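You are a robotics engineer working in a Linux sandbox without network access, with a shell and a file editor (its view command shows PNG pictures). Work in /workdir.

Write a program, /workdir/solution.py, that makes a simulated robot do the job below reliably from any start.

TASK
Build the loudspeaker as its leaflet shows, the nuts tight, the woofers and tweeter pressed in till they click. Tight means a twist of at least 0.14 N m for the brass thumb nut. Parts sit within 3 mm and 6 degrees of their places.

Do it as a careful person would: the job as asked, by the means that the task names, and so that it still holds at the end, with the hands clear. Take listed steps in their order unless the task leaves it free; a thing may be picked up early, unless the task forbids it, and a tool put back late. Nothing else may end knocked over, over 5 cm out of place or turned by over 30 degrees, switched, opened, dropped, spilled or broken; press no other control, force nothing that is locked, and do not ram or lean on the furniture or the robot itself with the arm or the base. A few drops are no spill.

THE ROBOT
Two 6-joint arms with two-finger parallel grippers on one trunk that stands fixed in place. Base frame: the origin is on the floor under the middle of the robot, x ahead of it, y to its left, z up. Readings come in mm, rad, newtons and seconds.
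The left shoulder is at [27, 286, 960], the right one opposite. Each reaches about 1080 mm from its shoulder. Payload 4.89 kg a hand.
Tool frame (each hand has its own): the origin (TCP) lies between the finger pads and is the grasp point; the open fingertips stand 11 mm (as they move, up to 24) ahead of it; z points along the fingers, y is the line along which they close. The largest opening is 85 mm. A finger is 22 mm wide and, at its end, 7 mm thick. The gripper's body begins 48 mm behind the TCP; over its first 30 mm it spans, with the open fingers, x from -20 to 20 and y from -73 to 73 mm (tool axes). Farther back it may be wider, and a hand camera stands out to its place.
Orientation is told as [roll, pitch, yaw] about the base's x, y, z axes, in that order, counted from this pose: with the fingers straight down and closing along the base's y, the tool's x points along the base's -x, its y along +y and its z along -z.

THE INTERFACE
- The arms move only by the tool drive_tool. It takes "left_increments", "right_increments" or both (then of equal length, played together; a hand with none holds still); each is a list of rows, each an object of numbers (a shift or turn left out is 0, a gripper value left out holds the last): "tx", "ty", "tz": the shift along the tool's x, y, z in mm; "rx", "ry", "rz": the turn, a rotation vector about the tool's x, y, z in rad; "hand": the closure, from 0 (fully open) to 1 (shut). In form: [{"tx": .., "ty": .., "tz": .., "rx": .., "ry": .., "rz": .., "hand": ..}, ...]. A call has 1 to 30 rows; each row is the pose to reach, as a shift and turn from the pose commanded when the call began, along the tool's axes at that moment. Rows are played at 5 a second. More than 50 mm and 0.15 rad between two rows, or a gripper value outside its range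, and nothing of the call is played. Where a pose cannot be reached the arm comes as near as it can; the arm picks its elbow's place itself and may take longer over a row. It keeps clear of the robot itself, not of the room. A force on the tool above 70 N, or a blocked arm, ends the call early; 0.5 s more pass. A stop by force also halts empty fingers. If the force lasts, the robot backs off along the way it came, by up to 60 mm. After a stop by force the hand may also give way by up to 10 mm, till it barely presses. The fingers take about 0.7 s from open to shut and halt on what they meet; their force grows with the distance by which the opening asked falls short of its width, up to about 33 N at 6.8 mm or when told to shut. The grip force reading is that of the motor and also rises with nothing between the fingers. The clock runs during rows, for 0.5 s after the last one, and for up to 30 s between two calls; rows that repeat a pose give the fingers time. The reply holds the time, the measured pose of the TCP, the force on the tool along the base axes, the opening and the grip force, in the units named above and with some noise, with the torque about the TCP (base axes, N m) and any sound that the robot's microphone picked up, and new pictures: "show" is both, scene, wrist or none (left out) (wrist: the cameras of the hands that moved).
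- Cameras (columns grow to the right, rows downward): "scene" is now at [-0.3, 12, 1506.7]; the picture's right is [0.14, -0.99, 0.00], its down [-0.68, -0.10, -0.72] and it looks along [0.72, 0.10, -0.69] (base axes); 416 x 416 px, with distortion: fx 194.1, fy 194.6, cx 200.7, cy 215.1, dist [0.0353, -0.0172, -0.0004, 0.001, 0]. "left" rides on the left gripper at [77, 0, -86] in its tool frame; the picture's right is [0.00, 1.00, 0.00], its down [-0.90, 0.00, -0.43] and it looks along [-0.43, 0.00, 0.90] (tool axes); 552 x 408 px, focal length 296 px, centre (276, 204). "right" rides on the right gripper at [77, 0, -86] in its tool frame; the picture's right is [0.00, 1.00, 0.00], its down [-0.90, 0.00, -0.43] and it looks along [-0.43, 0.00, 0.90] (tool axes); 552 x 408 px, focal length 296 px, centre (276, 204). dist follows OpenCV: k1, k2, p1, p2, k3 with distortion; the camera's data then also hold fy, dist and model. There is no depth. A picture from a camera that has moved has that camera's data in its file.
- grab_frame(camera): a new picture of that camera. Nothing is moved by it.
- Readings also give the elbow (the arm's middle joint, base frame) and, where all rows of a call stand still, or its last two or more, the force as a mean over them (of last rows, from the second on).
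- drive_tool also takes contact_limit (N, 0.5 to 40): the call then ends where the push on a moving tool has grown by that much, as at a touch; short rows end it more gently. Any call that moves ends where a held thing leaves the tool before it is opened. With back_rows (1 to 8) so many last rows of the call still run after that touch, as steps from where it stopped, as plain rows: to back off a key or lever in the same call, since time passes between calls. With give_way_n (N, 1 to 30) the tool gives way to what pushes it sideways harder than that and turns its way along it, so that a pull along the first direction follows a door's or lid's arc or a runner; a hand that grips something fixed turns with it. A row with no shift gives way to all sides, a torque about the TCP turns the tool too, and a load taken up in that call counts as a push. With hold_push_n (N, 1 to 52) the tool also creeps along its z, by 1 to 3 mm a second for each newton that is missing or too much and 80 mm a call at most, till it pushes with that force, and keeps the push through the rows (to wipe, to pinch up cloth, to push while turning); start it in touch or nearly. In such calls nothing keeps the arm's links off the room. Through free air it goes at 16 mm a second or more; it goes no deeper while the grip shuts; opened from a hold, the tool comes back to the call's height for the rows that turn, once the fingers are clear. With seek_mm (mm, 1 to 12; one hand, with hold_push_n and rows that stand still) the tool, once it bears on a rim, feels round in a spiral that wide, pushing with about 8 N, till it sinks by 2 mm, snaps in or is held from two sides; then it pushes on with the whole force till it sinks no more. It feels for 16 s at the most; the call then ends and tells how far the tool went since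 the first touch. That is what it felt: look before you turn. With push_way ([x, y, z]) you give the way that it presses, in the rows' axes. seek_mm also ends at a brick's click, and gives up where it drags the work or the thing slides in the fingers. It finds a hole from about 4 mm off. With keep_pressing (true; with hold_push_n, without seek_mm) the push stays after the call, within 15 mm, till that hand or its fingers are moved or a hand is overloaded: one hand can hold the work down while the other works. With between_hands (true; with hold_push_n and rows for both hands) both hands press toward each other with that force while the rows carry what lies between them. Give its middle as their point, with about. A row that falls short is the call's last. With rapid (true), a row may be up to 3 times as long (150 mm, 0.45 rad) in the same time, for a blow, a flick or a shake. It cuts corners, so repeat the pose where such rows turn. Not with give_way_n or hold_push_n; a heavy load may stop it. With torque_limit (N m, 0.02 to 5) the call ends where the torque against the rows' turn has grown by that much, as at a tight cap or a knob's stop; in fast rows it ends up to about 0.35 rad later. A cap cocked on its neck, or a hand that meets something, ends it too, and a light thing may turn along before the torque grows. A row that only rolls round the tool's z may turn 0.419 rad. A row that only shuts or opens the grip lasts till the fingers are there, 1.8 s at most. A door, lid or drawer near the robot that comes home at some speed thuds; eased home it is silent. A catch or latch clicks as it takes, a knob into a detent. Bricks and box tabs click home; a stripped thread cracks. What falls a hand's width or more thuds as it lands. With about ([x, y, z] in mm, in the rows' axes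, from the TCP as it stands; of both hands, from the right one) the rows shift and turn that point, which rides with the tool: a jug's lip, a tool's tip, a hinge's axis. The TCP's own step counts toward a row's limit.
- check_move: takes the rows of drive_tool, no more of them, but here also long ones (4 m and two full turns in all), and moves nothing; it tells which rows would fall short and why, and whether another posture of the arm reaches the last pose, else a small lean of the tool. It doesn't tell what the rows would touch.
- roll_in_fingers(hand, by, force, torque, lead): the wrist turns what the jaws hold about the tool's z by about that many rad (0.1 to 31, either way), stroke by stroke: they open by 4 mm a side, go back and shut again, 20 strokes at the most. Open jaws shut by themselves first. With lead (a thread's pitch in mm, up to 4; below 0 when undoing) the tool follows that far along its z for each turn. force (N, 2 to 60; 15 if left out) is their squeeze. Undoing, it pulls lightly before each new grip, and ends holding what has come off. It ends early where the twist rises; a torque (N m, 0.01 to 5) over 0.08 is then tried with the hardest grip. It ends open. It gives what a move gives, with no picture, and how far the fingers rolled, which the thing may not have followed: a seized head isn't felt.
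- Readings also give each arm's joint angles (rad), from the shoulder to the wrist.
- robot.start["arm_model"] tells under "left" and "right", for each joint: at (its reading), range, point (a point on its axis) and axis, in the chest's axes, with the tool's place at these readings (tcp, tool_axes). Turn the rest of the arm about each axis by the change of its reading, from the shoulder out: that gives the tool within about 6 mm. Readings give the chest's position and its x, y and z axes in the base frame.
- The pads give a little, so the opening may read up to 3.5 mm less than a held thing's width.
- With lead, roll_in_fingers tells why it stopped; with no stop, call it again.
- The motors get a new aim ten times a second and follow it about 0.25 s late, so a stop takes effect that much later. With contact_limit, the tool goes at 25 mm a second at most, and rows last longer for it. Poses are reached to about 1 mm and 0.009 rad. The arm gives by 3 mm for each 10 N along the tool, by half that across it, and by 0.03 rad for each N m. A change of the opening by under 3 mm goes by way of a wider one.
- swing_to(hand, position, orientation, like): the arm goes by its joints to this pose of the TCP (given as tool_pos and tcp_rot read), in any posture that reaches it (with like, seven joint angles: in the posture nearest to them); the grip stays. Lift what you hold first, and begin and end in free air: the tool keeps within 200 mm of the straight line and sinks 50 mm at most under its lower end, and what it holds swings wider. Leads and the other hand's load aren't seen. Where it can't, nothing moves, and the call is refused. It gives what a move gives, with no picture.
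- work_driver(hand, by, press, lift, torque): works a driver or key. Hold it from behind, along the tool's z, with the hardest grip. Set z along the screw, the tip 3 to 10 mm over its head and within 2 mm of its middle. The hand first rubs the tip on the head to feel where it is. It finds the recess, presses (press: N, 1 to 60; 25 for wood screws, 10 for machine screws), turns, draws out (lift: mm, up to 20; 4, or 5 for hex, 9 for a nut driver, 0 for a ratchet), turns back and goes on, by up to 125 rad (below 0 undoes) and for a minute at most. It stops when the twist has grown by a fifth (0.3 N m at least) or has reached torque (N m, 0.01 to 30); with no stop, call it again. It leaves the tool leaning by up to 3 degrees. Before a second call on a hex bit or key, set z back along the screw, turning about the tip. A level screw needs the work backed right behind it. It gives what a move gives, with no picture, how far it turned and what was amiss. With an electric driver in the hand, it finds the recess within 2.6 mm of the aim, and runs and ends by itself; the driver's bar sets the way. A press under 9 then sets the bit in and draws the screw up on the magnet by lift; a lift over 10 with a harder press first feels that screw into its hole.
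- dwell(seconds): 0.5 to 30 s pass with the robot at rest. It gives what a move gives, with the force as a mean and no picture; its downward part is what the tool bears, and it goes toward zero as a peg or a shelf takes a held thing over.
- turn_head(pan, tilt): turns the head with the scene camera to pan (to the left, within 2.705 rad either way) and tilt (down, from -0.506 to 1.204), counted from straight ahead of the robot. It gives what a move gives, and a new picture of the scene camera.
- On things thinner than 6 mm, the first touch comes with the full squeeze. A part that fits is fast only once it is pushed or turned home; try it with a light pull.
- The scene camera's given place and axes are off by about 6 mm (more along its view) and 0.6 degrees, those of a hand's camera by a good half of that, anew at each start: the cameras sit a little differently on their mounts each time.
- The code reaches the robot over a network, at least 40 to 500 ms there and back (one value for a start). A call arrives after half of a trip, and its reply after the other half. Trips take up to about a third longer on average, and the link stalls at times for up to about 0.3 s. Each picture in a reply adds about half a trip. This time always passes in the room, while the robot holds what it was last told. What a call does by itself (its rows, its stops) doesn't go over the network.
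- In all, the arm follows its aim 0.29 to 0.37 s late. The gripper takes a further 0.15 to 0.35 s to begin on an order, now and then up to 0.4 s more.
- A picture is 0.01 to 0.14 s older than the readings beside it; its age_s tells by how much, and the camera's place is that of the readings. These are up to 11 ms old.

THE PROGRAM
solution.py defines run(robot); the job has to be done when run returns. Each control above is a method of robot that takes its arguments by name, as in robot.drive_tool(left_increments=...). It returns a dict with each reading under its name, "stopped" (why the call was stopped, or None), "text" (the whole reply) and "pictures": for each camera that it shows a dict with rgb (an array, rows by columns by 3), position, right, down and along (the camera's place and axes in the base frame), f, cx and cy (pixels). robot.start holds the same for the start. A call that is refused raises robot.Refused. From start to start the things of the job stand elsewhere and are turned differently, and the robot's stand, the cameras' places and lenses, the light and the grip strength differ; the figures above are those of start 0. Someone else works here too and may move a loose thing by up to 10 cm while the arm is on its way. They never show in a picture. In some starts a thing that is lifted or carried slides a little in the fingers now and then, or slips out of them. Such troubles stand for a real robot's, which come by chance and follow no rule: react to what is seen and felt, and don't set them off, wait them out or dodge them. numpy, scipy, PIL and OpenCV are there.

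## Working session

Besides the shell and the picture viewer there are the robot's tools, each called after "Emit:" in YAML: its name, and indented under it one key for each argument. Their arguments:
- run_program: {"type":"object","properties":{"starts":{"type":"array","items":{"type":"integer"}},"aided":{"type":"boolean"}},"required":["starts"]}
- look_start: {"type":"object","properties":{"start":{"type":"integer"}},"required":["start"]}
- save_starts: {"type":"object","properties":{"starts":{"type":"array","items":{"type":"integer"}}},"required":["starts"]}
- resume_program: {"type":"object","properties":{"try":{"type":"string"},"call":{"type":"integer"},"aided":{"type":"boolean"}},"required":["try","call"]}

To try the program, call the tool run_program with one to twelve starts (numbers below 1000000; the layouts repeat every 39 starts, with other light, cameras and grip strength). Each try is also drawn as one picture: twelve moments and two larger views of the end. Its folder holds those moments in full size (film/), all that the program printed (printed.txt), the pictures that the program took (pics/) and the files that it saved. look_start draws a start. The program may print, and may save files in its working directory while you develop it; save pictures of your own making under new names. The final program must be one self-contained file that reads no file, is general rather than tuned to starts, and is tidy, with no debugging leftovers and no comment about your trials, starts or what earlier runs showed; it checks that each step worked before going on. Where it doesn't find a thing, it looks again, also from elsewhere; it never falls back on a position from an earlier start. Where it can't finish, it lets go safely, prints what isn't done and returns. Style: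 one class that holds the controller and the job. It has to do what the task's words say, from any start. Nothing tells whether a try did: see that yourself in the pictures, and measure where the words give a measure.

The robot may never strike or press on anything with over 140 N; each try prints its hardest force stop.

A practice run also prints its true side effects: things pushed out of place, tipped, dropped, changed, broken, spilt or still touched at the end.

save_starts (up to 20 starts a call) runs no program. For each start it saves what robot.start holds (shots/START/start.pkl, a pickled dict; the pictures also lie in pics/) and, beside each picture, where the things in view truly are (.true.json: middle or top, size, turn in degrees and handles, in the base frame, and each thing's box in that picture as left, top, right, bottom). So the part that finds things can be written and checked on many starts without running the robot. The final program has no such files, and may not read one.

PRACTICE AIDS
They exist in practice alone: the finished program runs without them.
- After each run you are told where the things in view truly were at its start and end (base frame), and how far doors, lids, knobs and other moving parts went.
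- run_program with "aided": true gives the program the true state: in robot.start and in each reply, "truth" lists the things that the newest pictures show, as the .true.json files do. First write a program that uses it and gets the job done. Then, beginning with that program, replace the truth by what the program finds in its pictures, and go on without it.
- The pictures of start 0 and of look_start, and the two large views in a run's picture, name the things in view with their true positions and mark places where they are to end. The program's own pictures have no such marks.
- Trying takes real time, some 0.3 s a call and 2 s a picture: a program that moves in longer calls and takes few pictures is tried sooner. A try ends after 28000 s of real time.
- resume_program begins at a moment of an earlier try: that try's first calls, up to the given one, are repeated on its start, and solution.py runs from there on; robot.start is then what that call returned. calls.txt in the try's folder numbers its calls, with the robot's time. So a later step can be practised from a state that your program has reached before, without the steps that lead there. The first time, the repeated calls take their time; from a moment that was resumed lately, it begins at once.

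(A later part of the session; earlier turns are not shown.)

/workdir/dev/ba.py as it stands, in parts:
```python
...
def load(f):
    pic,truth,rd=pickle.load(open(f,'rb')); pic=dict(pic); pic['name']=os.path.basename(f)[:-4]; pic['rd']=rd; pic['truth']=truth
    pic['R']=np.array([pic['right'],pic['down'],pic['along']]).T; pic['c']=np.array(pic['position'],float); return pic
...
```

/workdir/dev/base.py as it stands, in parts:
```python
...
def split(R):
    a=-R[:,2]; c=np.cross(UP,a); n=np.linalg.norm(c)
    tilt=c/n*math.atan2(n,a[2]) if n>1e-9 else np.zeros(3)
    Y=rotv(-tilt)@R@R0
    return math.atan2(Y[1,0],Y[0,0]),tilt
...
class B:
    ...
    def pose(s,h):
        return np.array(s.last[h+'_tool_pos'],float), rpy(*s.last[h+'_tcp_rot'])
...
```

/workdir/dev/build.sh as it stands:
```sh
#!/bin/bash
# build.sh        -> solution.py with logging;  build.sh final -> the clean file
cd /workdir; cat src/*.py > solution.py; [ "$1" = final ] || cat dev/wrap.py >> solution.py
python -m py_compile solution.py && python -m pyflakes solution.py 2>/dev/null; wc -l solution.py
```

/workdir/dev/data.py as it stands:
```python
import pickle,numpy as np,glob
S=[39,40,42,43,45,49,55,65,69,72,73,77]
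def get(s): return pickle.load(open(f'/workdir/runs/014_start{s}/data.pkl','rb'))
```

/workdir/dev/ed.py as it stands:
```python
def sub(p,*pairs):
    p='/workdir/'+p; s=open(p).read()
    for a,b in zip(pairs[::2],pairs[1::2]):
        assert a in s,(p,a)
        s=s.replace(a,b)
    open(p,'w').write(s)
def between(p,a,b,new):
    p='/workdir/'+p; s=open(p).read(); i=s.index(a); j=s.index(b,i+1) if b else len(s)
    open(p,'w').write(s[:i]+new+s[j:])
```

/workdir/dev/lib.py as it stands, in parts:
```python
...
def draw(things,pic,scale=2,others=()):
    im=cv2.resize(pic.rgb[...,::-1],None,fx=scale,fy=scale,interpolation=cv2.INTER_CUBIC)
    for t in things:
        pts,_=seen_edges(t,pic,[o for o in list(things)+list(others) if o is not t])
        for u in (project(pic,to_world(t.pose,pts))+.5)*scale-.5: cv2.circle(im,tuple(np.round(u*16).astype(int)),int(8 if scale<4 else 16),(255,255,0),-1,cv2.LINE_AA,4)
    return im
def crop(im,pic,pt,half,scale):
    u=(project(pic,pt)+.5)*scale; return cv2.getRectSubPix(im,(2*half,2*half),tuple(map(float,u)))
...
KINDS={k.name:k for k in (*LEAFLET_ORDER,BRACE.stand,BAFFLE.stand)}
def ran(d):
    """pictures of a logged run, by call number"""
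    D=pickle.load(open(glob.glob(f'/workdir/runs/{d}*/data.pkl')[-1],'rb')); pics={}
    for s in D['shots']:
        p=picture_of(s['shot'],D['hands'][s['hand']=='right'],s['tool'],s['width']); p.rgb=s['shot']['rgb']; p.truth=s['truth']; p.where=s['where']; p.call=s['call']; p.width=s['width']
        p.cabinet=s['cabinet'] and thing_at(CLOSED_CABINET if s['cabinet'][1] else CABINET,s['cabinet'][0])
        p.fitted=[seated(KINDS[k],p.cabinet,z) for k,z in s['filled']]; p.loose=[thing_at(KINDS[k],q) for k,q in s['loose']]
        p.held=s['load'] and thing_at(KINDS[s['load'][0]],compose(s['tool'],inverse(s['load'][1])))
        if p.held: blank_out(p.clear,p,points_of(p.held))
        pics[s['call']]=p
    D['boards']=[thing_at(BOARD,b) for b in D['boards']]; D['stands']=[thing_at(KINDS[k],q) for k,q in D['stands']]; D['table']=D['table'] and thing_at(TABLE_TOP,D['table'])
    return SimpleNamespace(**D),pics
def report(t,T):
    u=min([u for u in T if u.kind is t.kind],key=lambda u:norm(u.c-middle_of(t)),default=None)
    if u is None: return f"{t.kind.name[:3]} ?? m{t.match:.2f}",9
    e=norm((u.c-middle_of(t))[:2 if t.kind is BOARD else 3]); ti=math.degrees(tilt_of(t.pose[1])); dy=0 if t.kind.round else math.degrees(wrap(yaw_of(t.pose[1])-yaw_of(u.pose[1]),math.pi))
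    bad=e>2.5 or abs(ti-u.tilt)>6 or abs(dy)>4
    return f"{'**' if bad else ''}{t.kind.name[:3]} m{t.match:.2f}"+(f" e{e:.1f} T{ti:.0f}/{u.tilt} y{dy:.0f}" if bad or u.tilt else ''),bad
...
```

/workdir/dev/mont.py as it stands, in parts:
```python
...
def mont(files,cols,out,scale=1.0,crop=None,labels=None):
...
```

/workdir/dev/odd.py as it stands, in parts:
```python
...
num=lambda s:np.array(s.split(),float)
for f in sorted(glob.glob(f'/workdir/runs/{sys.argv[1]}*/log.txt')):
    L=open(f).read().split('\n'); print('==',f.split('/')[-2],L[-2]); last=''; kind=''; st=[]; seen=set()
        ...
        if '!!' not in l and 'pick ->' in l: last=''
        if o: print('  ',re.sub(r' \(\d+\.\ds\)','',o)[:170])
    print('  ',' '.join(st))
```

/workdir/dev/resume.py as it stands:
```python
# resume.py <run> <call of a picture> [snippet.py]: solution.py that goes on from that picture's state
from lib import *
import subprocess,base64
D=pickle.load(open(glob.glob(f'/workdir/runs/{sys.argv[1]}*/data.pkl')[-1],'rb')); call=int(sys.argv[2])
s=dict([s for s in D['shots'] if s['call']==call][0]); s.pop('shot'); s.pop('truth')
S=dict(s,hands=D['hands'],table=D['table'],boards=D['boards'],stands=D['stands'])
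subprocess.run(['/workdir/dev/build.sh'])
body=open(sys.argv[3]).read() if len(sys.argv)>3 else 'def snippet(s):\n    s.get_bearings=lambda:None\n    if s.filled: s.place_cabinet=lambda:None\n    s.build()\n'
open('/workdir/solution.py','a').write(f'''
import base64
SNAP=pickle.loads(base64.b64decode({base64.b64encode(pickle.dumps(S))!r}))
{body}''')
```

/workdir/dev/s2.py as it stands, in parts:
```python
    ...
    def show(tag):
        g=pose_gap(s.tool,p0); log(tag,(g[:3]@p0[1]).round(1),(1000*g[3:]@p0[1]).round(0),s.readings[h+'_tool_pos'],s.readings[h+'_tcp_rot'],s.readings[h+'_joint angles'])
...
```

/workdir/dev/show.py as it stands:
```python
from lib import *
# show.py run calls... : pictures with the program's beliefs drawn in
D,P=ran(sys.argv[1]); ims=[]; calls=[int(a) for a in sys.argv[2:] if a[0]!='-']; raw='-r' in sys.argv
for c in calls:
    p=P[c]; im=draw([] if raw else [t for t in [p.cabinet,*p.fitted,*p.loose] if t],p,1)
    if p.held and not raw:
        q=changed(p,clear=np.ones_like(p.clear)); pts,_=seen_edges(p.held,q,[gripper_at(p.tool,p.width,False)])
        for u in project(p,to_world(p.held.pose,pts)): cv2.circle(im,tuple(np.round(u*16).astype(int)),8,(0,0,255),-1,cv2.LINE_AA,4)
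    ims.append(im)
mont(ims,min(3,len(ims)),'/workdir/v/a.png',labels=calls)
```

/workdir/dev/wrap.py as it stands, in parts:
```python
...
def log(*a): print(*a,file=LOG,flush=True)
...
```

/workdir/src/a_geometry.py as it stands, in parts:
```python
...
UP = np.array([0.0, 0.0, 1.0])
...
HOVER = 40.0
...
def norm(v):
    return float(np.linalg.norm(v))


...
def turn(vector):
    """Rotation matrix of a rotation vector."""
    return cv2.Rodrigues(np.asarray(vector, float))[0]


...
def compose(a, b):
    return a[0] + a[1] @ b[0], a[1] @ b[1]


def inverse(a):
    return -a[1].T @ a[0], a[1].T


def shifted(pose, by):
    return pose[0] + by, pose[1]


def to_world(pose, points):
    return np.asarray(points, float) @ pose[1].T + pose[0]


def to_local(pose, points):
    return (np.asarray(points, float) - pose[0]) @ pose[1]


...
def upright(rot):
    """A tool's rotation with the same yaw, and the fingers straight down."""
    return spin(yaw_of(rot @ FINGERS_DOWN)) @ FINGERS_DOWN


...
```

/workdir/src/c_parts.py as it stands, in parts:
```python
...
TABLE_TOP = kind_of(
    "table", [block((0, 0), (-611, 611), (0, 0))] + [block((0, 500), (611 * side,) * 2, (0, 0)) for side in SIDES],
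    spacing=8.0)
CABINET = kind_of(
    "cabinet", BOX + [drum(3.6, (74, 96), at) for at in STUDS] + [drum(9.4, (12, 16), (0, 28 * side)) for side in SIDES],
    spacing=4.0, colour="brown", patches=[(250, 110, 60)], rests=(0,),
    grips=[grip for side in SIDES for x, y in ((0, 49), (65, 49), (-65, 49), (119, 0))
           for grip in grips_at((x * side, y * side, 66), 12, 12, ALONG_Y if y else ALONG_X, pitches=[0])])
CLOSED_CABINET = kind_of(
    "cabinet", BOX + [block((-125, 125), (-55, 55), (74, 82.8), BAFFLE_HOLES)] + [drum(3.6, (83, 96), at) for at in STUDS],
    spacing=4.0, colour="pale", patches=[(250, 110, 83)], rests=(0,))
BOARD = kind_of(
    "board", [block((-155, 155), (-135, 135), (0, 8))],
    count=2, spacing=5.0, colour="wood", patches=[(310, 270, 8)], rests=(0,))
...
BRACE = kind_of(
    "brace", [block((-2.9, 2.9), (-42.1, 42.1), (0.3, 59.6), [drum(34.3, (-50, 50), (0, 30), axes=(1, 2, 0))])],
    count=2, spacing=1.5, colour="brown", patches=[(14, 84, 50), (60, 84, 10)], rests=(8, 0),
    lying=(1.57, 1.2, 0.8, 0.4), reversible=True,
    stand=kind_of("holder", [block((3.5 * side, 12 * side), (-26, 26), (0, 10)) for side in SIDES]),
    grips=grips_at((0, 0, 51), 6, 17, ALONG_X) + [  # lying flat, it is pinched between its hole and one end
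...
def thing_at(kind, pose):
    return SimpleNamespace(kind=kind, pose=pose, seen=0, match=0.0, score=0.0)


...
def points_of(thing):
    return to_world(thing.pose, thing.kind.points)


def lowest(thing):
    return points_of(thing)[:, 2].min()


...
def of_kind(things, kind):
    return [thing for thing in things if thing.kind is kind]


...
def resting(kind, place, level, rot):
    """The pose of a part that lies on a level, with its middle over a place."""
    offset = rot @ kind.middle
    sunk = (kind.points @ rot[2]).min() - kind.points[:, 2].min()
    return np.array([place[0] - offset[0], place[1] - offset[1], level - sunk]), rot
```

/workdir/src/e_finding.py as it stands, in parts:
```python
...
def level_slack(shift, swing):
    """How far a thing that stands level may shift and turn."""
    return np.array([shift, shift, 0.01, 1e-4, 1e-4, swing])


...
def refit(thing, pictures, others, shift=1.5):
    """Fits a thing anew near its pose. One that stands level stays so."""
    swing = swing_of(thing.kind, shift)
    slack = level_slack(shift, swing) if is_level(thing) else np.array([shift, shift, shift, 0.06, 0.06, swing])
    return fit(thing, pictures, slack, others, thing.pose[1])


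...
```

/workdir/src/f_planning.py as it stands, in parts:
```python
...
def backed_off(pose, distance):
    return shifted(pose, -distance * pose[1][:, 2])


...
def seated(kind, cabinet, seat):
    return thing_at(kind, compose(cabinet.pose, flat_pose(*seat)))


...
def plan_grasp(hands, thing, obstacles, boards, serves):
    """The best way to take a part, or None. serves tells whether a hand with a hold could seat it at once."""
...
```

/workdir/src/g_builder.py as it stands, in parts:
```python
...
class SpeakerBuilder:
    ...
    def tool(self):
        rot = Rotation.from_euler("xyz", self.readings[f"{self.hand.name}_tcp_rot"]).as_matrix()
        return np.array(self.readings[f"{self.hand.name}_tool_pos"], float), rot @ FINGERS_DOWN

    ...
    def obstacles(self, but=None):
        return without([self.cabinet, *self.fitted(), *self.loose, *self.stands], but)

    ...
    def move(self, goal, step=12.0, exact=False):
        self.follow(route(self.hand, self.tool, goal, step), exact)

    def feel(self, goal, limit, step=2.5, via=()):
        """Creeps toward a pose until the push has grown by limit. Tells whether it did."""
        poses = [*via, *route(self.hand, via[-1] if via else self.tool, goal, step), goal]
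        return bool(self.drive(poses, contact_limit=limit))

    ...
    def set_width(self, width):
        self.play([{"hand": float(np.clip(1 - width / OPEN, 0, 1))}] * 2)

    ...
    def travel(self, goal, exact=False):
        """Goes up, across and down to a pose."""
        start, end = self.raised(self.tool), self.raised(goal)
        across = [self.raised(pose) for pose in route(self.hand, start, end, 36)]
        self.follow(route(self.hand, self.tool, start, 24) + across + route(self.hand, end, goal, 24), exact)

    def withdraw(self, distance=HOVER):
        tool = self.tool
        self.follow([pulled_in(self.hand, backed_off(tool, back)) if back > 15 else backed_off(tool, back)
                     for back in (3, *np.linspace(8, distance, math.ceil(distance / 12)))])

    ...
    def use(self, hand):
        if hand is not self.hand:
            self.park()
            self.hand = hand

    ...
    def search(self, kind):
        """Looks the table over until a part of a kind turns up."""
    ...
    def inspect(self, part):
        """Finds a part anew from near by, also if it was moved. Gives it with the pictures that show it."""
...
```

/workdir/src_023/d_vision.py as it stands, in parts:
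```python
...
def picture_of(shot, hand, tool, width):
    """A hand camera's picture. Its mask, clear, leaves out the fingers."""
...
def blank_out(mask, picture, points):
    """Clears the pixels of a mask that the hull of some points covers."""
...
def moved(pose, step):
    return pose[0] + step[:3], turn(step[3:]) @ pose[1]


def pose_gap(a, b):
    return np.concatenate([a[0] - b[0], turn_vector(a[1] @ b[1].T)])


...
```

```bash
cd /workdir; cat > dev/drops.py <<'E'
# drops.py <run>: what followed each drop
import sys,glob,re
for f in sorted(glob.glob(f'/workdir/runs/{sys.argv[1]}*/log.txt')):
    print('==',f.split('/')[-2]); on=0; last=''; n=0
    for l in open(f):
        l=re.sub(r' \(\d+\.\ds\)','',l.strip()); l=re.sub(r'\s+',' ',l); l=re.sub(r'(\d)\.\d*(?=[ \]])',r'\1',l) if 'ERR' not in l else l
        if 'DROPPED' in l or 'slipped' in l and not on: on=1; n=0; print(l[:100]); continue
        if 'insert' in l or 'SKIPPED' in l:
            if on and 'SKIP' in l: print('   SKIPPED'); on=0
            elif on and '!!' not in l: print('   ok at',l.split()[0]); on=0
        if on and re.search('inspect ->|!! (inspect|pick|search|set_down)|pick ->|FOLLOW|set_down',l):
            k=re.sub(r'[-\d. ]','',l)
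            if n<int(sys.argv[2]) and k!=last: print('  ',l[:110]); n+=1
            last=k
E
python dev/drops.py 024 5
```

```text
== 024_start90
#108 !! DROPPED crossover board row 0 [ 769 -267 883]
   #118 inspect -> cross[ 769.1 -268.6 759.9] y90.3 T0.0 m0.88 ERR[ 0.1 0.4 -0.1] y0.3 T0
   #125 pick -> True right w28 [ 769 -268 807] y-0 T0
   ok at #125
#159 !! DROPPED damping pad row 6 [806 18 926]
   #169 inspect -> dampi[792.9 149.4 757.4] y69.7 T11.5 m0.69 ERR[-0.1 0.4 1.4] y0.7 T169
   #178 pick -> False right w58 [792 146 801] y70 T11
   #178 t394 set_down
   #189 inspect -> dampi[ 768.5 -255.4 758. ] y-0.4 T0.0 m0.72 ERR[-0.5 0.6 0. ] y0.6 T180
   #196 pick -> True right w52 [ 768 -255 805] y89 T0
   ok at #196
#199 !! DROPPED damping pad row 9 [804 -57 920]
   #209 inspect -> dampi[771.6 -93.2 762.9] y110.7 T1.4 m0.74 ERR[-0.4 -0.2 0.9] y-0.3 T0
   #209 !! pick: there is no way to grip the damping pad
   #218 inspect -> dampi[771.7 -93.3 763.1] y110.7 T1.5 m0.73 ERR[-0.3 -0.3 1.1] y-0.3 T0
   #218 !! pick: there is no way to grip the damping pad
   #227 inspect -> dampi[771.6 -93.6 762.8] y110.9 T0.6 m0.73 ERR[-0.4 -0.6 0.8] y-0.1 T0
   SKIPPED
#300 !! DROPPED brace row 0 [692 231 907]
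   #310 inspect -> brace[660.2 232.3 754.2] y177.9 T67.9 m0.73 ERR[ 0.2 -0.7 0.2] y0.9 T113
   #315 !! pick: the fingers met something on their way to the brace
   #326 inspect -> brace[660.3 232.5 754.2] y177.8 T68.0 m0.74 ERR[ 0.3 -0.5 0.2] y0.8 T113
   #331 !! pick: the fingers met something on their way to the brace
   #342 inspect -> brace[660.3 232.7 754. ] y177.6 T67.5 m0.70 ERR[ 0.3 -0.3 0. ] y0.6 T113
   SKIPPED
#579 !! DROPPED baffle row 1 [875 198 885]
   #589 inspect -> baffl[895.6 286. 764.4] y87.1 T0.0 m0.79 ERR[-0.4 0. 0.4] y0.1 T0
   #596 pick -> True left w38 [893 254 804 ] y-3 T0
   ok at #596
#644 !! DROPPED thumb nut row 7 [804 8 931 ]
   #654 inspect -> thumb[ 670.5 -269.2 754.3] y0.0 T0.0 m0.75 ERR[ 0.5 -0.2 0.3] y0.0 T0
   #661 pick -> True right w21 [ 669 -269 801] y0 T0
   ok at #661
#696 !! DROPPED thumb nut row 10 [814 -27 929]
   #706 inspect -> thumb[ 841.2 -533.2 746.4] y0.0 T0.0 m0.80 ERR[ 0.2 -0.2 0.4] y-0.0 T0
   #713 pick -> True right w22 [ 840 -532 795] y-15 T0
   ok at #713
#993 !! DROPPED tweeter row 0 [ 691 -419 891]
   #1003 inspect -> tweet[ 693.5 -412.1 761.3] y0.0 T0.0 m0.70 ERR[ 0.5 -0.1 0.3] y0.0 T0
   #1010 pick -> True right w41 [ 693 -412 815] y-15 T0
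   ok at #1010
#1038 !! DROPPED woofer row 4 [705 -62 910]
   #1048 inspect -> woofe[ 692.5 -119.5 758.2] y-0.0 T0.0 m0.71 ERR[ 0.5 -0.5 0.2] y0.0 T0
   #1055 pick -> True right w55 [ 690 -120 814] y15 T0
   ok at #1055
== 024_start91
#50 !! DROPPED crossover board row 1 [676 46 890]
   #62 inspect -> cross[650.7 46.4 751.9] y129.9 T0.0 m0.82 ERR[-0.3 0.4 -0.1] y-0.1 T0
   #73 pick -> True right w29 [650 45 800] y40 T0
   ok at #73
#109 !! DROPPED damping pad row 6 [739 146 902]
   #120 inspect -> dampi[718.4 177.9 751.3] y157.5 T0.5 m0.75 ERR[-0.6 -0.1 1.3] y-0.5 T0
   #127 pick -> False left w57 [717 178 795] y-23 T1
   #127 t293 set_down
   #138 inspect -> dampi[660.3 129.5 751.3] y164.9 T0.4 m0.75 ERR[ 0.3 -0.5 1.3] y-0.1 T0
   #146 pick -> True right w51 [661 129 796] y75 T0
   ok at #146
#261 !! DROPPED brace row 10 [791 133 922]
   #279 !! inspect: the brace is not where it was
   #279 !! pick: the brace is not where it was
   #296 inspect -> brace[707.6 193.2 747.1] y123.0 T94.3 m0.80 ERR[-0.4 0.2 0.1] y33.0 T85
   #301 !! pick: the fingers met something on their way to the brace
   #312 inspect -> brace[707.6 193.5 747.4] y122.6 T94.4 m0.80 ERR[-0.4 0.5 0.4] y32.6 T85
   SKIPPED
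#559 !! DROPPED baffle row 2 [841 232 894]
   #569 inspect -> baffl[836.5 362.7 764.4] y89.6 T0.0 m0.83 ERR[0.5 0.7 0.4] y-0.4 T0
   #578 pick -> True left w38 [837 330 805] y-1 T0
   ok at #578
#627 !! DROPPED thumb nut row 8 [855 67 931]
   #639 inspect -> thumb[ 865.3 -276.4 754.4] y-0.0 T0.0 m0.64 ERR[ 0.3 -0.4 0.4] y0.0 T0
   #646 pick -> True right w21 [ 864 -276 800] y0 T0
   ok at #646
#649 !! DROPPED thumb nut row 7 [828 -44 916]
   #659 inspect -> thumb[ 841.6 -126.4 754.4] y0.0 T0.0 m0.62 ERR[ 0.6 -0.4 0.4] y0.0 T0
   #666 pick -> True right w21 [ 841 -125 801] y15 T0
   ok at #666
#735 !! DROPPED thumb nut row 4 [ 731 -173 897]
   #745 inspect -> thumb[ 711. -351. 758.3] y-96.5 T90.1 m0.56 ERR[ 1. 0. -0.7] y-0.0 T90
   #753 pick -> False right w21 [ 708 -365 800] y-97 T38
   #753 t2571 set_down
   #766 inspect -> thumb[682.3 106. 746.4] y-0.0 T0.0 m0.74 ERR[0.3 0. 0.4] y-0.0 T0
   #773 pick -> True left w21 [682 105 795] y-15 T0
   ok at #773
#776 !! DROPPED thumb nut row 0 [684 104 879]
   #786 inspect -> thumb[682.8 106.2 746.3] y-0.0 T0.0 m0.78 ERR[0.8 0.2 0.3] y-0.0 T0
   #793 pick -> True left w22 [681 104 794] y-15 T0
   ok at #793
#1179 !! DROPPED tweeter row 9 [ 797 -111 916]
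   #1189 inspect -> tweet[ 787.7 -200. 761.6] y-0.0 T1.6 m0.65 ERR[-0.3 0. 0.6] y0.0 T0
   #1196 pick -> True right w41 [ 789 -199 813] y15 T2
   ok at #1196
#1223 !! DROPPED woofer row 0 [ 765 -308 897]
   #1233 inspect -> woofe[ 766.5 -307.9 766.2] y-0.0 T0.0 m0.65 ERR[0.5 0.1 0.2] y0.0 T0
   #1240 pick -> True right w55 [ 766 -309 822 ] y-0 T0
   ok at #1240
#1291 !! DROPPED woofer row 2 [689 69 904]
   #1301 inspect -> woofe[651.6 88.5 758.2] y0.0 T0.0 m0.72 ERR[0.6 0.5 0.2] y-0.0 T0
   #1309 pick -> True left w56 [651 88 815] y-15 T0
   ok at #1309
```

```bash
cd /workdir; tail -qn1 runs/024*/log.txt; for f in runs/0[012]*/log.txt; do case $f in *024*) continue;; esac; grep -B3 -E "STOP.*(left the|leaves|held)" $f | grep -E "pick ->|STOP" | sed -E 's/ +/ /g; s/STOP[^[]*/STOP /' | cut -c1-70 | paste -sd' ' | sed "s|^|${f:5:11} |" | grep STOP; done; grep -m3 -h "STOP" runs/024_start90/log.txt | cut -c1-250;  grep -A3 "#310 inspect" runs/024_start90/log.txt | cut -c1-250; grep -A3 "#296 inspect" runs/024_start91/log.txt | cut -c1-250; grep FOLLOW runs/024*/log.txt | cut -c1-900
```

```text
END calls 1404 t 3600.7 real 6034 cpu 1884
END calls 1325 t 3811.8 real 6011 cpu 1943
017_start60  #84 pick -> True left w52.0 [681.2 282.5 804.4] y27 T0 (1.3s)  #85 STOP ['thud'] [754.7, 79.5, 928.6] [-0.7, 0.0, -0.9] w 0.1
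023_start80  #465 STOP [792.8, -165.2, 821.5] [-0.4, -0.5, -0.9] w 0.0  #483 pick -> True right w55.9 [ 792.6 -166.4 821.4] y15 T0 (0.9s)  #484 STOP [787.9, -123.6, 902.1] [-0.4, -0.5, 0.2] w 0.0
023_start81  #110 pick -> True left w52.4 [232.1 812.7 802.6] y41 T9 (1.1s)  #111 STOP [450.3, 690.5, 906.1] [-1.9, 1.1, 0.2] w 10.2
023_start84  #51 STOP ['thud'] [764.1, 148.8, 878.6] [0.6, 0.3, 0.6] w 0.2  #413 pick -> True right w21.1 [ 965.2 -374.3 803.5] y-0 T0 (0.7s)  #414 STOP [934.5, -308.5, 888.0] [0.5, 0.5, -0.6] w 0.0  #431 pick -> True right w21.2 [ 966. -375.9 801.7] y-0 T0 (0.6s)  #432 STOP ['thud'] [909.5, -265.6, 892.8] [1.7, -1.5, -1.8] w 0.0
     #676 STOP the twist at the wrist rose to the torque asked for  [747.0, -145.4, 852.3] [-0.3, -0.4, -0.1] w 32.8
     #731 STOP the twist at the wrist rose to the torque asked for  [831.7, -127.0, 853.3] [0.8, 0.7, -0.4] w 33.5
       #1017 STOP None ['snap'] [765.4, -27.3, 847.3] [3.3, 3.3, 1.5] w 41.8
    #310 inspect -> brace[660.2 232.3 754.2] y177.9 T67.9 m0.73 ERR[ 0.2 -0.7  0.2] y0.9 T113 (2.8s)
    #315 !! pick: the fingers met something on their way to the brace
  #315 !! fit_next: the fingers met something on their way to the brace
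#315 t1126 recover
    #296 inspect -> brace[707.6 193.2 747.1] y123.0 T94.3 m0.80 ERR[-0.4  0.2  0.1] y33.0 T85 (24.0s)
    #301 !! pick: the fingers met something on their way to the brace
  #301 !! fit_next: the fingers met something on their way to the brace
#301 t1225 recover
runs/024_start91/log.txt:FOLLOW [818.3  45.6 931.8] y-9 T0 [819.9 149.  867. ] y-9 T0 [789.9 128.  870.6] y-9 T0 6 t: 363.5 | left_joint angles: [-0.206, -0.36, 0.0, 1.972, 1.614, 1.567, -0.202] | left_elbow: [-83.5, 383.4, 1356.2] | right_tool_pos: [789.9, 128.0, 870.6] | right_tcp_rot: [-0.001, -0.003, -0.162] | right_force: [0.5, -0.9, -0.7] | right_ft_torque: [0.01, 0.0, 0.0] | right_grip_width: 85.1 | right_grasp_force: 0.0 | right_joint angles: [0.497, 1.361, 0.0, 0.045, 1.408, 1.574, 0.66] | right_elbow: [423.1, -213.9, 1049.4] | right hand out of reach, approached as far as the arm can: row 5 (row 5: joint 3 at its end (1 is at the shoulder); short by 15.0 mm and 0.0 rad) | right joints allow a turn about the tool's z of: [2.269, -3.665]
```

```bash
cd /workdir; sed -n '314,316p' runs/024_start90/calls.txt | cut -c1-400; sed -n '300,302p' runs/024_start91/calls.txt | cut -c1-400; nproc; uptime
```

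```text
314 1123.7 s drive_tool
315 1126.2 s drive_tool
316 1127.7 s drive_tool
300 1222.8 s drive_tool
301 1225.4 s drive_tool
302 1226.7 s drive_tool
2
 02:55:31 up  8:42,  0 users,  load average: 0.04, 0.12, 0.15
```

```bash
cd /workdir; tail -qn1 runs/023*/log.txt | head -4; sed -n '/#1055 pick/,/#1130/p' runs/024_start90/log.txt | grep -v ' fit ' | sed -E 's/ +/ /g' | cut -c1-170 | head -50; sed -n '/#644 !! DROP/,/#696/p' runs/024_start90/log.txt | grep take_stock
```

```text
END calls 534 t 1716.4 real 2526 cpu 68
END calls 348 t 753.5 real 1105 cpu 74
END calls 519 t 1680.5 real 2453 cpu 61
END calls 441 t 1535.8 real 2357 cpu 57
 #1055 pick -> True right w55.8 [ 690.5 -120.1 814.2] y15 T0 (0.7s)
 #1055 t2945 insert (-72, 0, 57)
 #1057 track_cabinet -> cabin[764.8 -27. 788. ] y103.0 T0.0 m0.68 ERR[-0.2 -0. 0. ] y-0.0 T0 (0.0s)
 #1059 measure_load -> woofe[780.7 -97. 861.6] y73.2 T0.2 m0.00 ERR[-0.3 -0. -0.4] y0.0 T0 (0.2s)
 #1062 lower -> True stops [12.1 11.9] end [-0.2 -0.3 11.9] (0.0s)
 #1064 t2963 press_home woofe[781. -97.1 815.2] y103.0 T0.0 m0.00
 #1067 touch_top -> proud 11.5 (0.0s)
 #1071 touch_top -> proud 3.5 (0.0s)
 #1076 touch_top -> proud 3.7 (0.0s)
 #1081 touch_top -> proud 3.6 (0.0s)
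 #1082 !! press_home: the woofer does not go home
 #1082 !! fit_next: the woofer does not go home
#1082 t2992 recover
 #1090 track_cabinet -> cabin[762.9 -26.9 788. ] y102.0 T0.0 m0.68 ERR[-0.1 0.1 0. ] y-0.0 T0 (0.1s)
 #1090 take_stock -> missing woofer1 (0.6s)
#1090 t3008 fit_next woofer
 #1090 t3008 pick woofe[ 885. -262.2 766.2] y0.6 T0.0 m0.72 
 #1094 take_stock -> missing woofer1 (0.3s)
 #1094 inspect -> woofe[ 885. -262.1 766.2] y0.0 T0.0 m0.74 ERR[ 0. -0.1 0.2] y0.0 T0 (0.4s)
 #1102 pick -> True right w55.8 [ 885. -261.5 821.5] y-0 T0 (0.7s)
 #1102 t3031 insert (-72, 0, 57)
 #1104 track_cabinet -> cabin[762.8 -27.7 788. ] y101.9 T0.0 m0.68 ERR[-0.2 -0.7 0. ] y-0.1 T0 (0.0s)
 #1106 measure_load -> woofe[777. -96.8 863.1] y-63.5 T0.4 m0.00 ERR[0. 0.2 0.1] y0.0 T1 (0.2s)
 #1107 STOP None ['snap'] [779.1, -98.2, 883.8] [-0.4, 0.5, -1.2] w 55.1
 #1109 lower -> False stops [35.7] end [-1.2 0.7 42.5] (0.0s)
 #1109 !! insert: the woofer does not go into its seat
 #1109 !! fit_next: the woofer does not go into its seat
#1109 t3042 recover
 #1110 t3044 set_down
 #1112 measure_load -> woofe[777.7 -99.6 878.3] y-63.0 T0.3 m0.00 ERR[-0.3 -0.6 -0.7] y0.0 T0 (0.2s)
 #1121 track_cabinet -> cabin[762.8 -27.3 788. ] y101.9 T0.0 m0.68 ERR[-0.2 -0.3 0. ] y-0.1 T0 (0.1s)
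 #1121 take_stock -> missing woofer1 (1.9s)
#1121 t3066 fit_next woofer
 #1121 t3066 pick woofe[ 829. -232.8 766.2] y0.0 T0.0 m0.00 
 #1125 take_stock -> missing woofer1 (1.5s)
 #1125 inspect -> woofe[ 829.9 -233.2 766.2] y0.0 T0.0 m0.74 ERR[-0.1 -0.2 0.2] y0.0 T0 (1.6s)
 #1133 pick -> True right w55.4 [ 828.4 -234.3 822.2] y0 T0 (1.9s)
 #1133 t3092 insert (-72, 0, 57)
 #1135 track_cabinet -> cabin[762.6 -27.9 788. ] y101.9 T0.0 m0.68 ERR[-0.4 -0.9 0. ] y-0.1 T0 (0.0s)
 #1137 measure_load -> woofe[778.5 -99.2 860.8] y-63.4 T0.3 m0.00 ERR[-0.5 -0.2 -0.2] y0.0 T1 (0.2s)
 #1140 lower -> False stops [36.2] end [-0.5 1.2 42.5] (0.0s)
 #1140 !! insert: the woofer does not go into its seat
 #1140 !! fit_next: the woofer does not go into its seat
#1140 t3103 recover
 #1141 t3104 set_down
 #1143 measure_load -> woofe[776.4 -99.3 878.1] y-62.9 T0.2 m0.00 ERR[ 0.4 -0.3 -0.9] y0.0 T0 (0.2s)
 #1152 track_cabinet -> cabin[762.9 -27.3 788. ] y101.9 T0.0 m0.68 ERR[-0.1 -0.3 0. ] y-0.1 T0 (0.1s)
 #1152 take_stock -> missing woofer1 (2.1s)
#1152 t3126 fit_next woofer
 #1152 t3126 pick woofe[ 829. -232.8 766.2] y0.0 T0.0 m0.00 
  #650 take_stock -> missing thumb nut1 (0.6s)
      #654 take_stock -> missing thumb nut1 (0.9s)
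      #686 take_stock -> missing thumb nut1 (2.8s)
```

```bash
cd /workdir/dev; python show.py 024_start90 314 317 1062 && cp ../v/a.png ../v/b.png; python - <<'E'
from lib import *
D,P=ran('024_start90'); print([k for k in P if 305<k<322 or 1050<k<1100])
D,P=ran('024_start91'); print([k for k in P if 290<k<322])
E
```

```text
Still running in the background as job /tmp/bash_jobs.1000/2b4ad808a238 (pid 5934).Traceback (most recent call last):
  File "/workdir/dev/show.py", line 5, in <module>
    p=P[c]; im=draw([] if raw else [t for t in [p.cabinet,*p.fitted,*p.loose] if t],p,1)
      ~^^^
KeyError: 314
```

```bash
cd /workdir; ls -la runs/024*/data.pkl; free -m; cat /tmp/bash_jobs.1000/2b4ad808a238/stdout; ps aux --sort=-rss | head -4 | cut -c1-150; df -h /workdir | tail -1
```

```text
-rw-r--r-- 1 agent agent 313997352 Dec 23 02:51 runs/024_start90/data.pkl
-rw-r--r-- 1 agent agent 303832755 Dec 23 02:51 runs/024_start91/data.pkl
               total        used        free      shared  buff/cache   available
Mem:            3984         246        3835          13          54        3738
Swap:              0           0           0
USER       PID %CPU %MEM    VSZ   RSS TTY      STAT START   TIME COMMAND
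root         1  0.3  0.3  66776 13968 ?        S<Ll Dec22   1:46 /process_api --firecracker-init --addr 0.0.0.0:2024 --max-ws-buffer-size 32768 --bloc
agent     5963  0.0  0.1   7112  4224 ?        R    03:06   0:00 ps aux --sort=-rss
/dev/vda        252G  4.3G   77G   6% /
```

```bash
cd /workdir/dev; python - <<'E'
from ed import *
between('dev/lib.py','def ran(d):','def report','''class Lazy(dict):
    def __getitem__(self,k):
        s=dict.__getitem__(self,k); D=self.D
        p=picture_of(s['shot'],D['hands'][s['hand']=='right'],s['tool'],s['width']); p.rgb=s['shot']['rgb']; p.truth=s['truth']; p.where=s['where']; p.call=s['call']; p.width=s['width']
        p.cabinet=s['cabinet'] and thing_at(CLOSED_CABINET if s['cabinet'][1] else CABINET,s['cabinet'][0])
        p.fitted=[seated(KINDS[k],p.cabinet,z) for k,z in s['filled']]; p.loose=[thing_at(KINDS[k],q) for k,q in s['loose']]
        p.held=s['load'] and thing_at(KINDS[s['load'][0]],compose(s['tool'],inverse(s['load'][1])))
        if p.held: blank_out(p.clear,p,points_of(p.held))
        return p
    def items(self): return ((k,self[k]) for k in self)
    def near(self,c): return min(self,key=lambda k:abs(k-c))
@functools.lru_cache(2)
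def ran(d):
    """pictures of a logged run, by call number"""
    D=pickle.load(open(glob.glob(f'/workdir/runs/{d}*/data.pkl')[-1],'rb')); pics=Lazy({s['call']:s for s in D['shots']}); pics.D=D
    D['boards']=[thing_at(BOARD,b) for b in D['boards']]; D['stands']=[thing_at(KINDS[k],q) for k,q in D['stands']]; D['table']=D['table'] and thing_at(TABLE_TOP,D['table'])
    return SimpleNamespace(**D),pics
''')
sub('dev/show.py',"calls=[int(a) for","calls=[P.near(int(a)) for")
E
timeout 100 python - <<'E'
from lib import *
ims=[]
for run,cs in (('024_start90',(308,313,1090)),('024_start91',(294,296,299))):
    D,P=ran(run)
    for c in cs:
        p=P[P.near(c)]; t=[u for u in p.truth if u['name']==('woofer' if c>1000 else 'cabinet brace')]; t=min(t,key=lambda u:u['centre'][2]*(1 if c<1000 else -1))
        ims.append(crop(draw([],p,2),p,np.array(t['centre'],float),190,2))
mont(ims,3,'/workdir/v/a.png')
E
```

```text
(no output)
```

View /workdir/v/a.png

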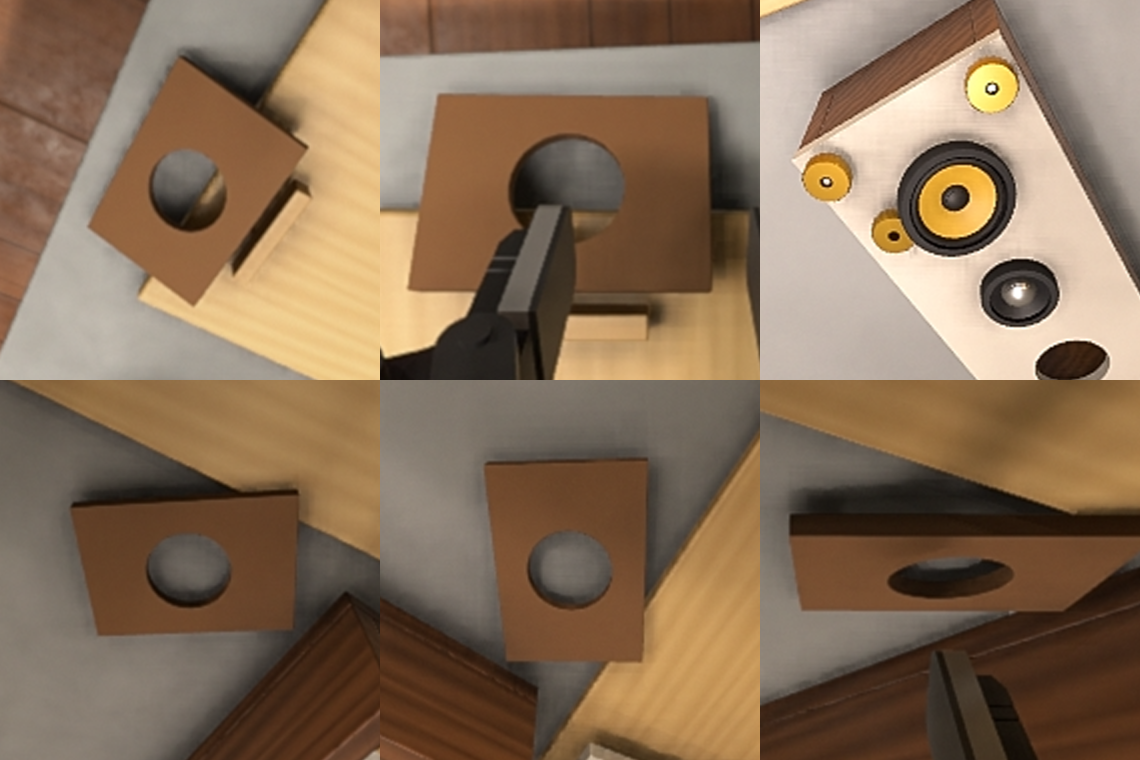

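```bash
cd /workdir/dev; cat > s3.py <<'E'
def snippet(s):
    part=min(of_kind(s.loose,BRACE)+[thing_at(BRACE,resting(BRACE,(707.6,193.2),744,turn([0,1.57,0])))],key=lambda t:lowest(t))
    s.loose.append(part)
    part,pics=s.inspect(part)
    g=plan_grasp(s.hands,part,s.obstacles(part),s.boards,anyhow); s.use(g.hand); s.set_width(g.opening); s.travel(backed_off(g.tool,HOVER))
    s.move(backed_off(g.tool,35),exact=True); s.feel(g.tool,3.0,4.0)
    print('corner stop',to_local(g.tool,s.tool[0]),s.last[s.hand.name+'_force'],s.last[s.hand.name+'_ft_torque'],'tool z',g.tool[1][:,2],'hold',compose(inverse(g.pose),g.tool)[0])
    s.robot.grab_frame(camera=s.hand.name); s.withdraw(); s.set_width(0)
    for y in (0,30,0):
        p=to_world(g.pose,(0,y,30)); top=(p+(24+20)*UP,upright(s.tool[1])); s.travel(top,True); s.feel(shifted(top,-30*UP),2,1.5)
        print('probe y',y,'tip over plate middle',s.tool[0][2]-23.9-p[2],s.last[s.hand.name+'_force']); s.move(top)
E
timeout 200 python resume.py 024_start91 294 s3.py
```

```text
1779 solution.py
```

Emit:
resume_program:
  try: "024_start91"
  call: 294
  aided: true

```text
start 91: the program ran to its end; ended at 1252 s after 25 calls; force stops 0; side effects: none; picture: runs/025_start91/film.png
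truly, at the start (base frame, mm): speaker cabinet middle [807.0, 78.0, 788.0], turned 81.0 degrees; cabinet brace middle [633.0, 435.0, 778.0], turned 0.0 degrees; cabinet brace middle [632.0, 295.0, 778.0], turned 0.0 degrees; crossover board middle [652.0, 46.0, 752.0], turned 126.0 degrees; damping pad middle [685.0, 218.0, 756.0], turned -176.0 degrees; damping pad middle [708.0, 525.0, 755.0], turned 151.0 degrees; front baffle middle [833.0, 364.0, 764.0], turned -90.0 degrees; woofer middle [766.0, -309.0, 766.0], turned -51.0 degrees; woofer middle [636.0, -418.0, 758.0], turned 139.0 degrees; tweeter middle [766.0, -411.0, 753.0], turned -80.0 degrees; brass thumb nut middle [658.0, -213.0, 754.0], turned -152.0 degrees; brass thumb nut middle [802.0, -77.0, 751.0], turned -1.0 degrees; brass thumb nut middle [684.0, -305.0, 754.0], turned 122.0 degrees; brass thumb nut middle [865.0, -276.0, 754.0], turned -48.0 degrees; speaker parts board middle [766.0, -223.0, 744.0], turned -90.0 degrees
truly, at the end (base frame, mm): speaker cabinet middle [807.0, 78.0, 788.0], turned 81.0 degrees; cabinet brace middle [633.0, 435.0, 778.0], turned 0.0 degrees; cabinet brace middle [708.0, 193.0, 747.0], turned -90.0 degrees; crossover board middle [807.0, 78.0, 768.0], turned 81.0 degrees; damping pad middle [820.0, 149.0, 762.0], turned 81.0 degrees; front baffle middle [833.0, 364.0, 764.0], turned -90.0 degrees; woofer middle [766.0, -309.0, 766.0], turned -51.0 degrees; woofer middle [636.0, -418.0, 758.0], turned 139.0 degrees; tweeter middle [766.0, -411.0, 753.0], turned -80.0 degrees; brass thumb nut middle [658.0, -213.0, 754.0], turned -152.0 degrees; brass thumb nut middle [802.0, -77.0, 751.0], turned -1.0 degrees; brass thumb nut middle [684.0, -305.0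, 754.0], turned 122.0 degrees; brass thumb nut middle [865.0, -276.0, 754.0], turned -48.0 degrees; speaker panel board middle [763.0, 364.0, 750.0], turned -90.0 degrees; speaker leaflet middle [1072.0, 10.0, 873.0], turned -82.0 degrees; speaker parts board middle [766.0, -223.0, 744.0], turned -90.0 degrees
corner stop [-0.2   0.73 -5.01] [-0.3, -0.6, -0.1] [-0.02, -0.04, -0.02] tool z [ 0.36 -0.54 -0.76] hold [-22.56  29.5   38.87]
probe y 0 tip over plate middle 3.8076417104515485 [-0.2, 0.3, 0.8]
probe y 30 tip over plate middle 1.9701422232194545 [0.3, 0.1, 0.3]
probe y 0 tip over plate middle 3.607641710451503 [0.4, -1.1, -0.2]
```

```bash
cd /workdir; sed -n '/#1152 t3126 pick/,$p' runs/024_start90/log.txt | grep -E 'STOP|!! [a-z_]*:|set_down|pick ->|inspect ->|DROP' | grep -v fit_next | sed -E 's/ +/ /g' | cut -c1-130 | tail -n +9 | head -14
```

```text
 #1264 t3327 set_down
 #1279 !! inspect: the woofer is not where it was
 #1279 !! pick: the woofer is not where it was
 #1294 STOP None ['thud'] [428.9, -456.7, 1099.5] [0.3, 0.4, 0.8] w 85.0
 #1348 !! search: no woofer is to be seen
 #1357 !! inspect: the woofer is not where it was
 #1357 !! pick: the woofer is not where it was
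 #1387 !! inspect: the woofer is not where it was
 #1387 !! pick: the woofer is not where it was
 #1402 !! track_cabinet: the cabinet is not to be seen
 #1402 !! recover: the cabinet is not to be seen
```

```bash
cd /workdir; sed -n '/#1263 /,/#1294 /p' runs/024_start90/log.txt | sed -E 's/ +/ /g' | cut -c1-150 | head -24; cd dev; timeout 100 python show.py 024_start90 1266 1271 1277 1286 1292 1296
```

```text
(no output)
```

View /workdir/v/a.png

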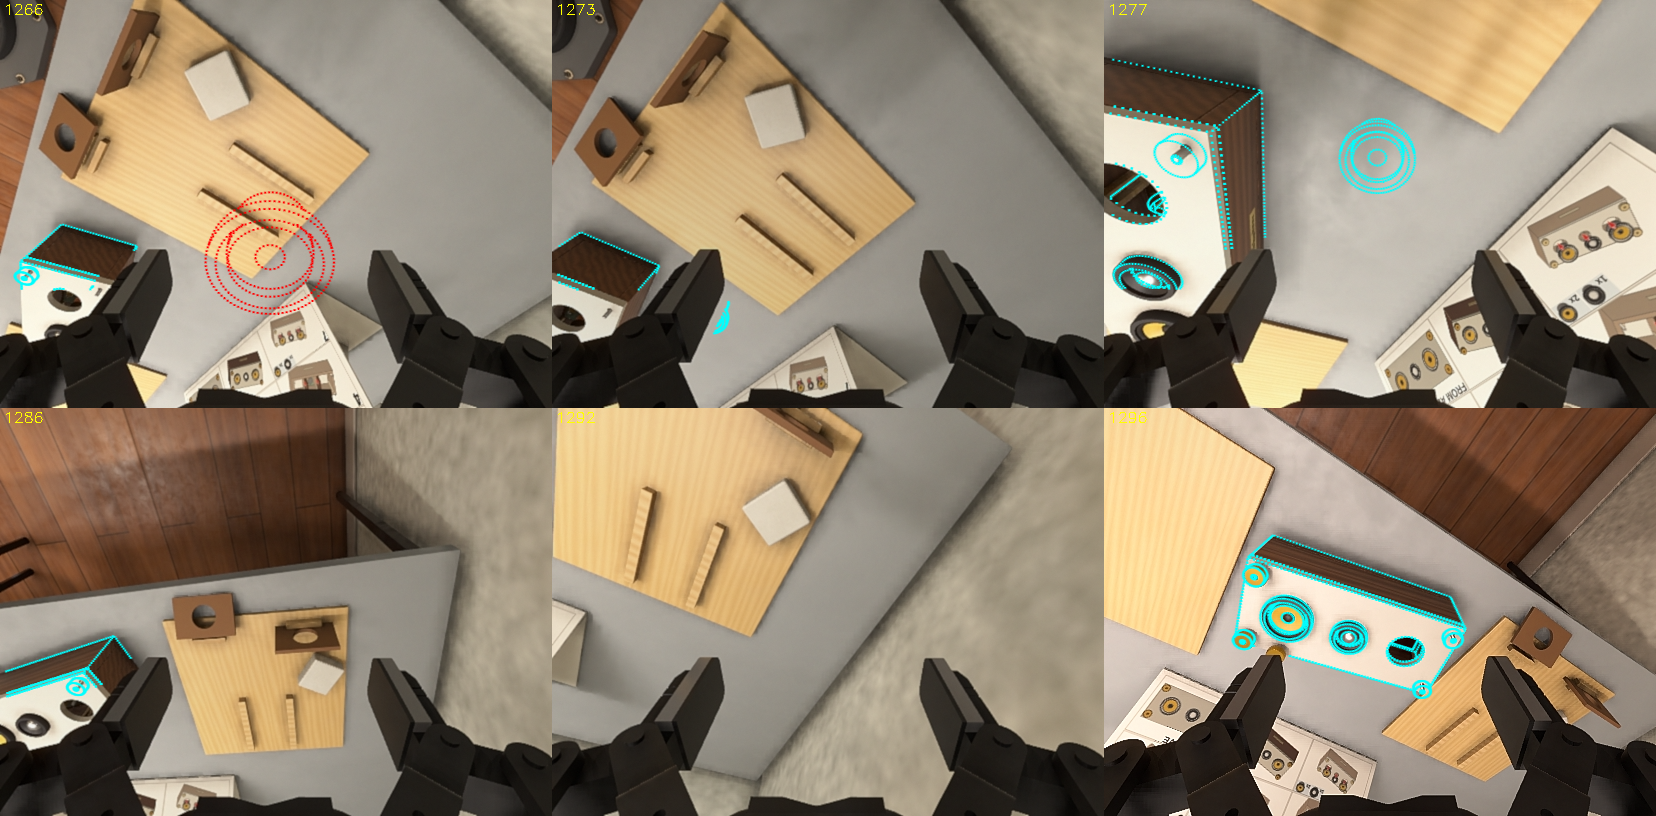

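```bash
cd /workdir; sed -n '/^ *#1264 /,/#1294 /p' runs/024_start90/log.txt | grep -v ' fit '| sed -E 's/ +/ /g' | cut -c1-150 | head -24
```

```text
 #1264 track_cabinet -> cabin[762.9 -27.9 788. ] y101.9 T0.0 m0.68 ERR[-0.1 -0.9 0. ] y-0.1 T0 (0.2s)
 #1264 take_stock -> missing woofer1 (2.4s)
 #1264 !! search: no woofer is to be seen
 #1264 !! fit_next: no woofer is to be seen
#1264 t3327 recover
 #1264 t3327 set_down
 #1266 measure_load -> woofe[858.1 389.7 993.5] y-56.5 T4.8 m0.00 ERR[ 80.1 487.7 178.5] y-0.0 T0 (0.2s)
 #1275 track_cabinet -> cabin[763.9 -27.6 788. ] y102.0 T0.0 m0.68 ERR[ 0.9 -0.6 0. ] y-0.0 T0 (0.0s)
#1275 t3352 fit_next woofer
 #1275 t3352 pick woofe[889. 103.2 758.2] y-15.0 T0.0 m0.00 
 #1279 take_stock -> missing woofer1 (0.7s)
 #1279 !! inspect: the woofer is not where it was
 #1279 !! pick: the woofer is not where it was
 #1279 !! fit_next: the woofer is not where it was
#1279 t3361 recover
 #1284 track_cabinet -> cabin[762.8 -28.3 788. ] y101.9 T0.0 m0.68 ERR[-0.2 -1.3 0. ] y-0.1 T0 (0.1s)
 #1284 take_stock -> missing woofer1 (0.8s)
#1284 t3371 fit_next woofer
 #1284 t3371 search woofer
 #1284 t3371 survey 0
 #1294 STOP None ['thud'] [428.9, -456.7, 1099.5] [0.3, 0.4, 0.8] w 85.0
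```

```bash
cd /workdir/dev; cat > t32.py <<'E'
from lib import *
rng=np.random.default_rng(0); R={}
for run in (78,80,81,84,85,87,88,89):
    D,P=ran(f'023_start{run}')
    for r in D.shots:
        if r['where'][-2:]==['insert','measure_load']:
            p=P[r['call']]; c=p.cabinet; site=to_local(c.pose,p.held.pose[0])
            for k in range(2):
                g=thing_at(c.kind,moved(c.pose,level_slack(1.2,0.008)*rng.standard_normal(6)))
                f=refit(g,[p],[t for t in p.fitted if c.kind is CABINET or t.kind.round]+p.loose,3.0)
                R.setdefault(p.held.kind.name,[]).append((norm(to_world(f.pose,site)-to_world(c.pose,site)),f.match,f.seen,abs(pose_gap(f.pose,c.pose)[5])*125))
for k,v in R.items():
    v=np.array(v); print(k,len(v),'err',np.percentile(v[:,0],[50,90,100]),'match',np.percentile(v[:,1],[0,10,50]),'seen',np.percentile(v[:,2],[0,50]),'yaw',np.percentile(v[:,3],[50,90,100]))
E
OMP_NUM_THREADS=1 timeout 500 python t32.py
```

```text
crossover board 16 err [0.23 0.68 0.92] match [0.55 0.56 0.6 ] seen [490.  511.5] yaw [0.08 0.17 0.2 ]
damping pad 32 err [0.42 0.7  0.93] match [0.49 0.55 0.63] seen [210.  221.5] yaw [0.14 0.35 0.42]
brace 32 err [0.28 0.39 0.58] match [0.55 0.63 0.65] seen [507. 524.] yaw [0.08 0.2  0.26]
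baffle 16 err [1.   1.36 1.62] match [0.69 0.7  0.78] seen [141.  147.5] yaw [0.16 0.48 0.61]
thumb nut 64 err [0.45 0.76 0.98] match [0.56 0.6  0.69] seen [189.  333.5] yaw [0.31 0.61 0.95]
tweeter 16 err [0.42 0.75 0.87] match [0.49 0.54 0.65] seen [452.  516.5] yaw [0.2  0.44 0.62]
woofer 32 err [0.28 0.42 0.55] match [0.51 0.56 0.67] seen [113. 249.] yaw [0.46 0.69 0.75]
```

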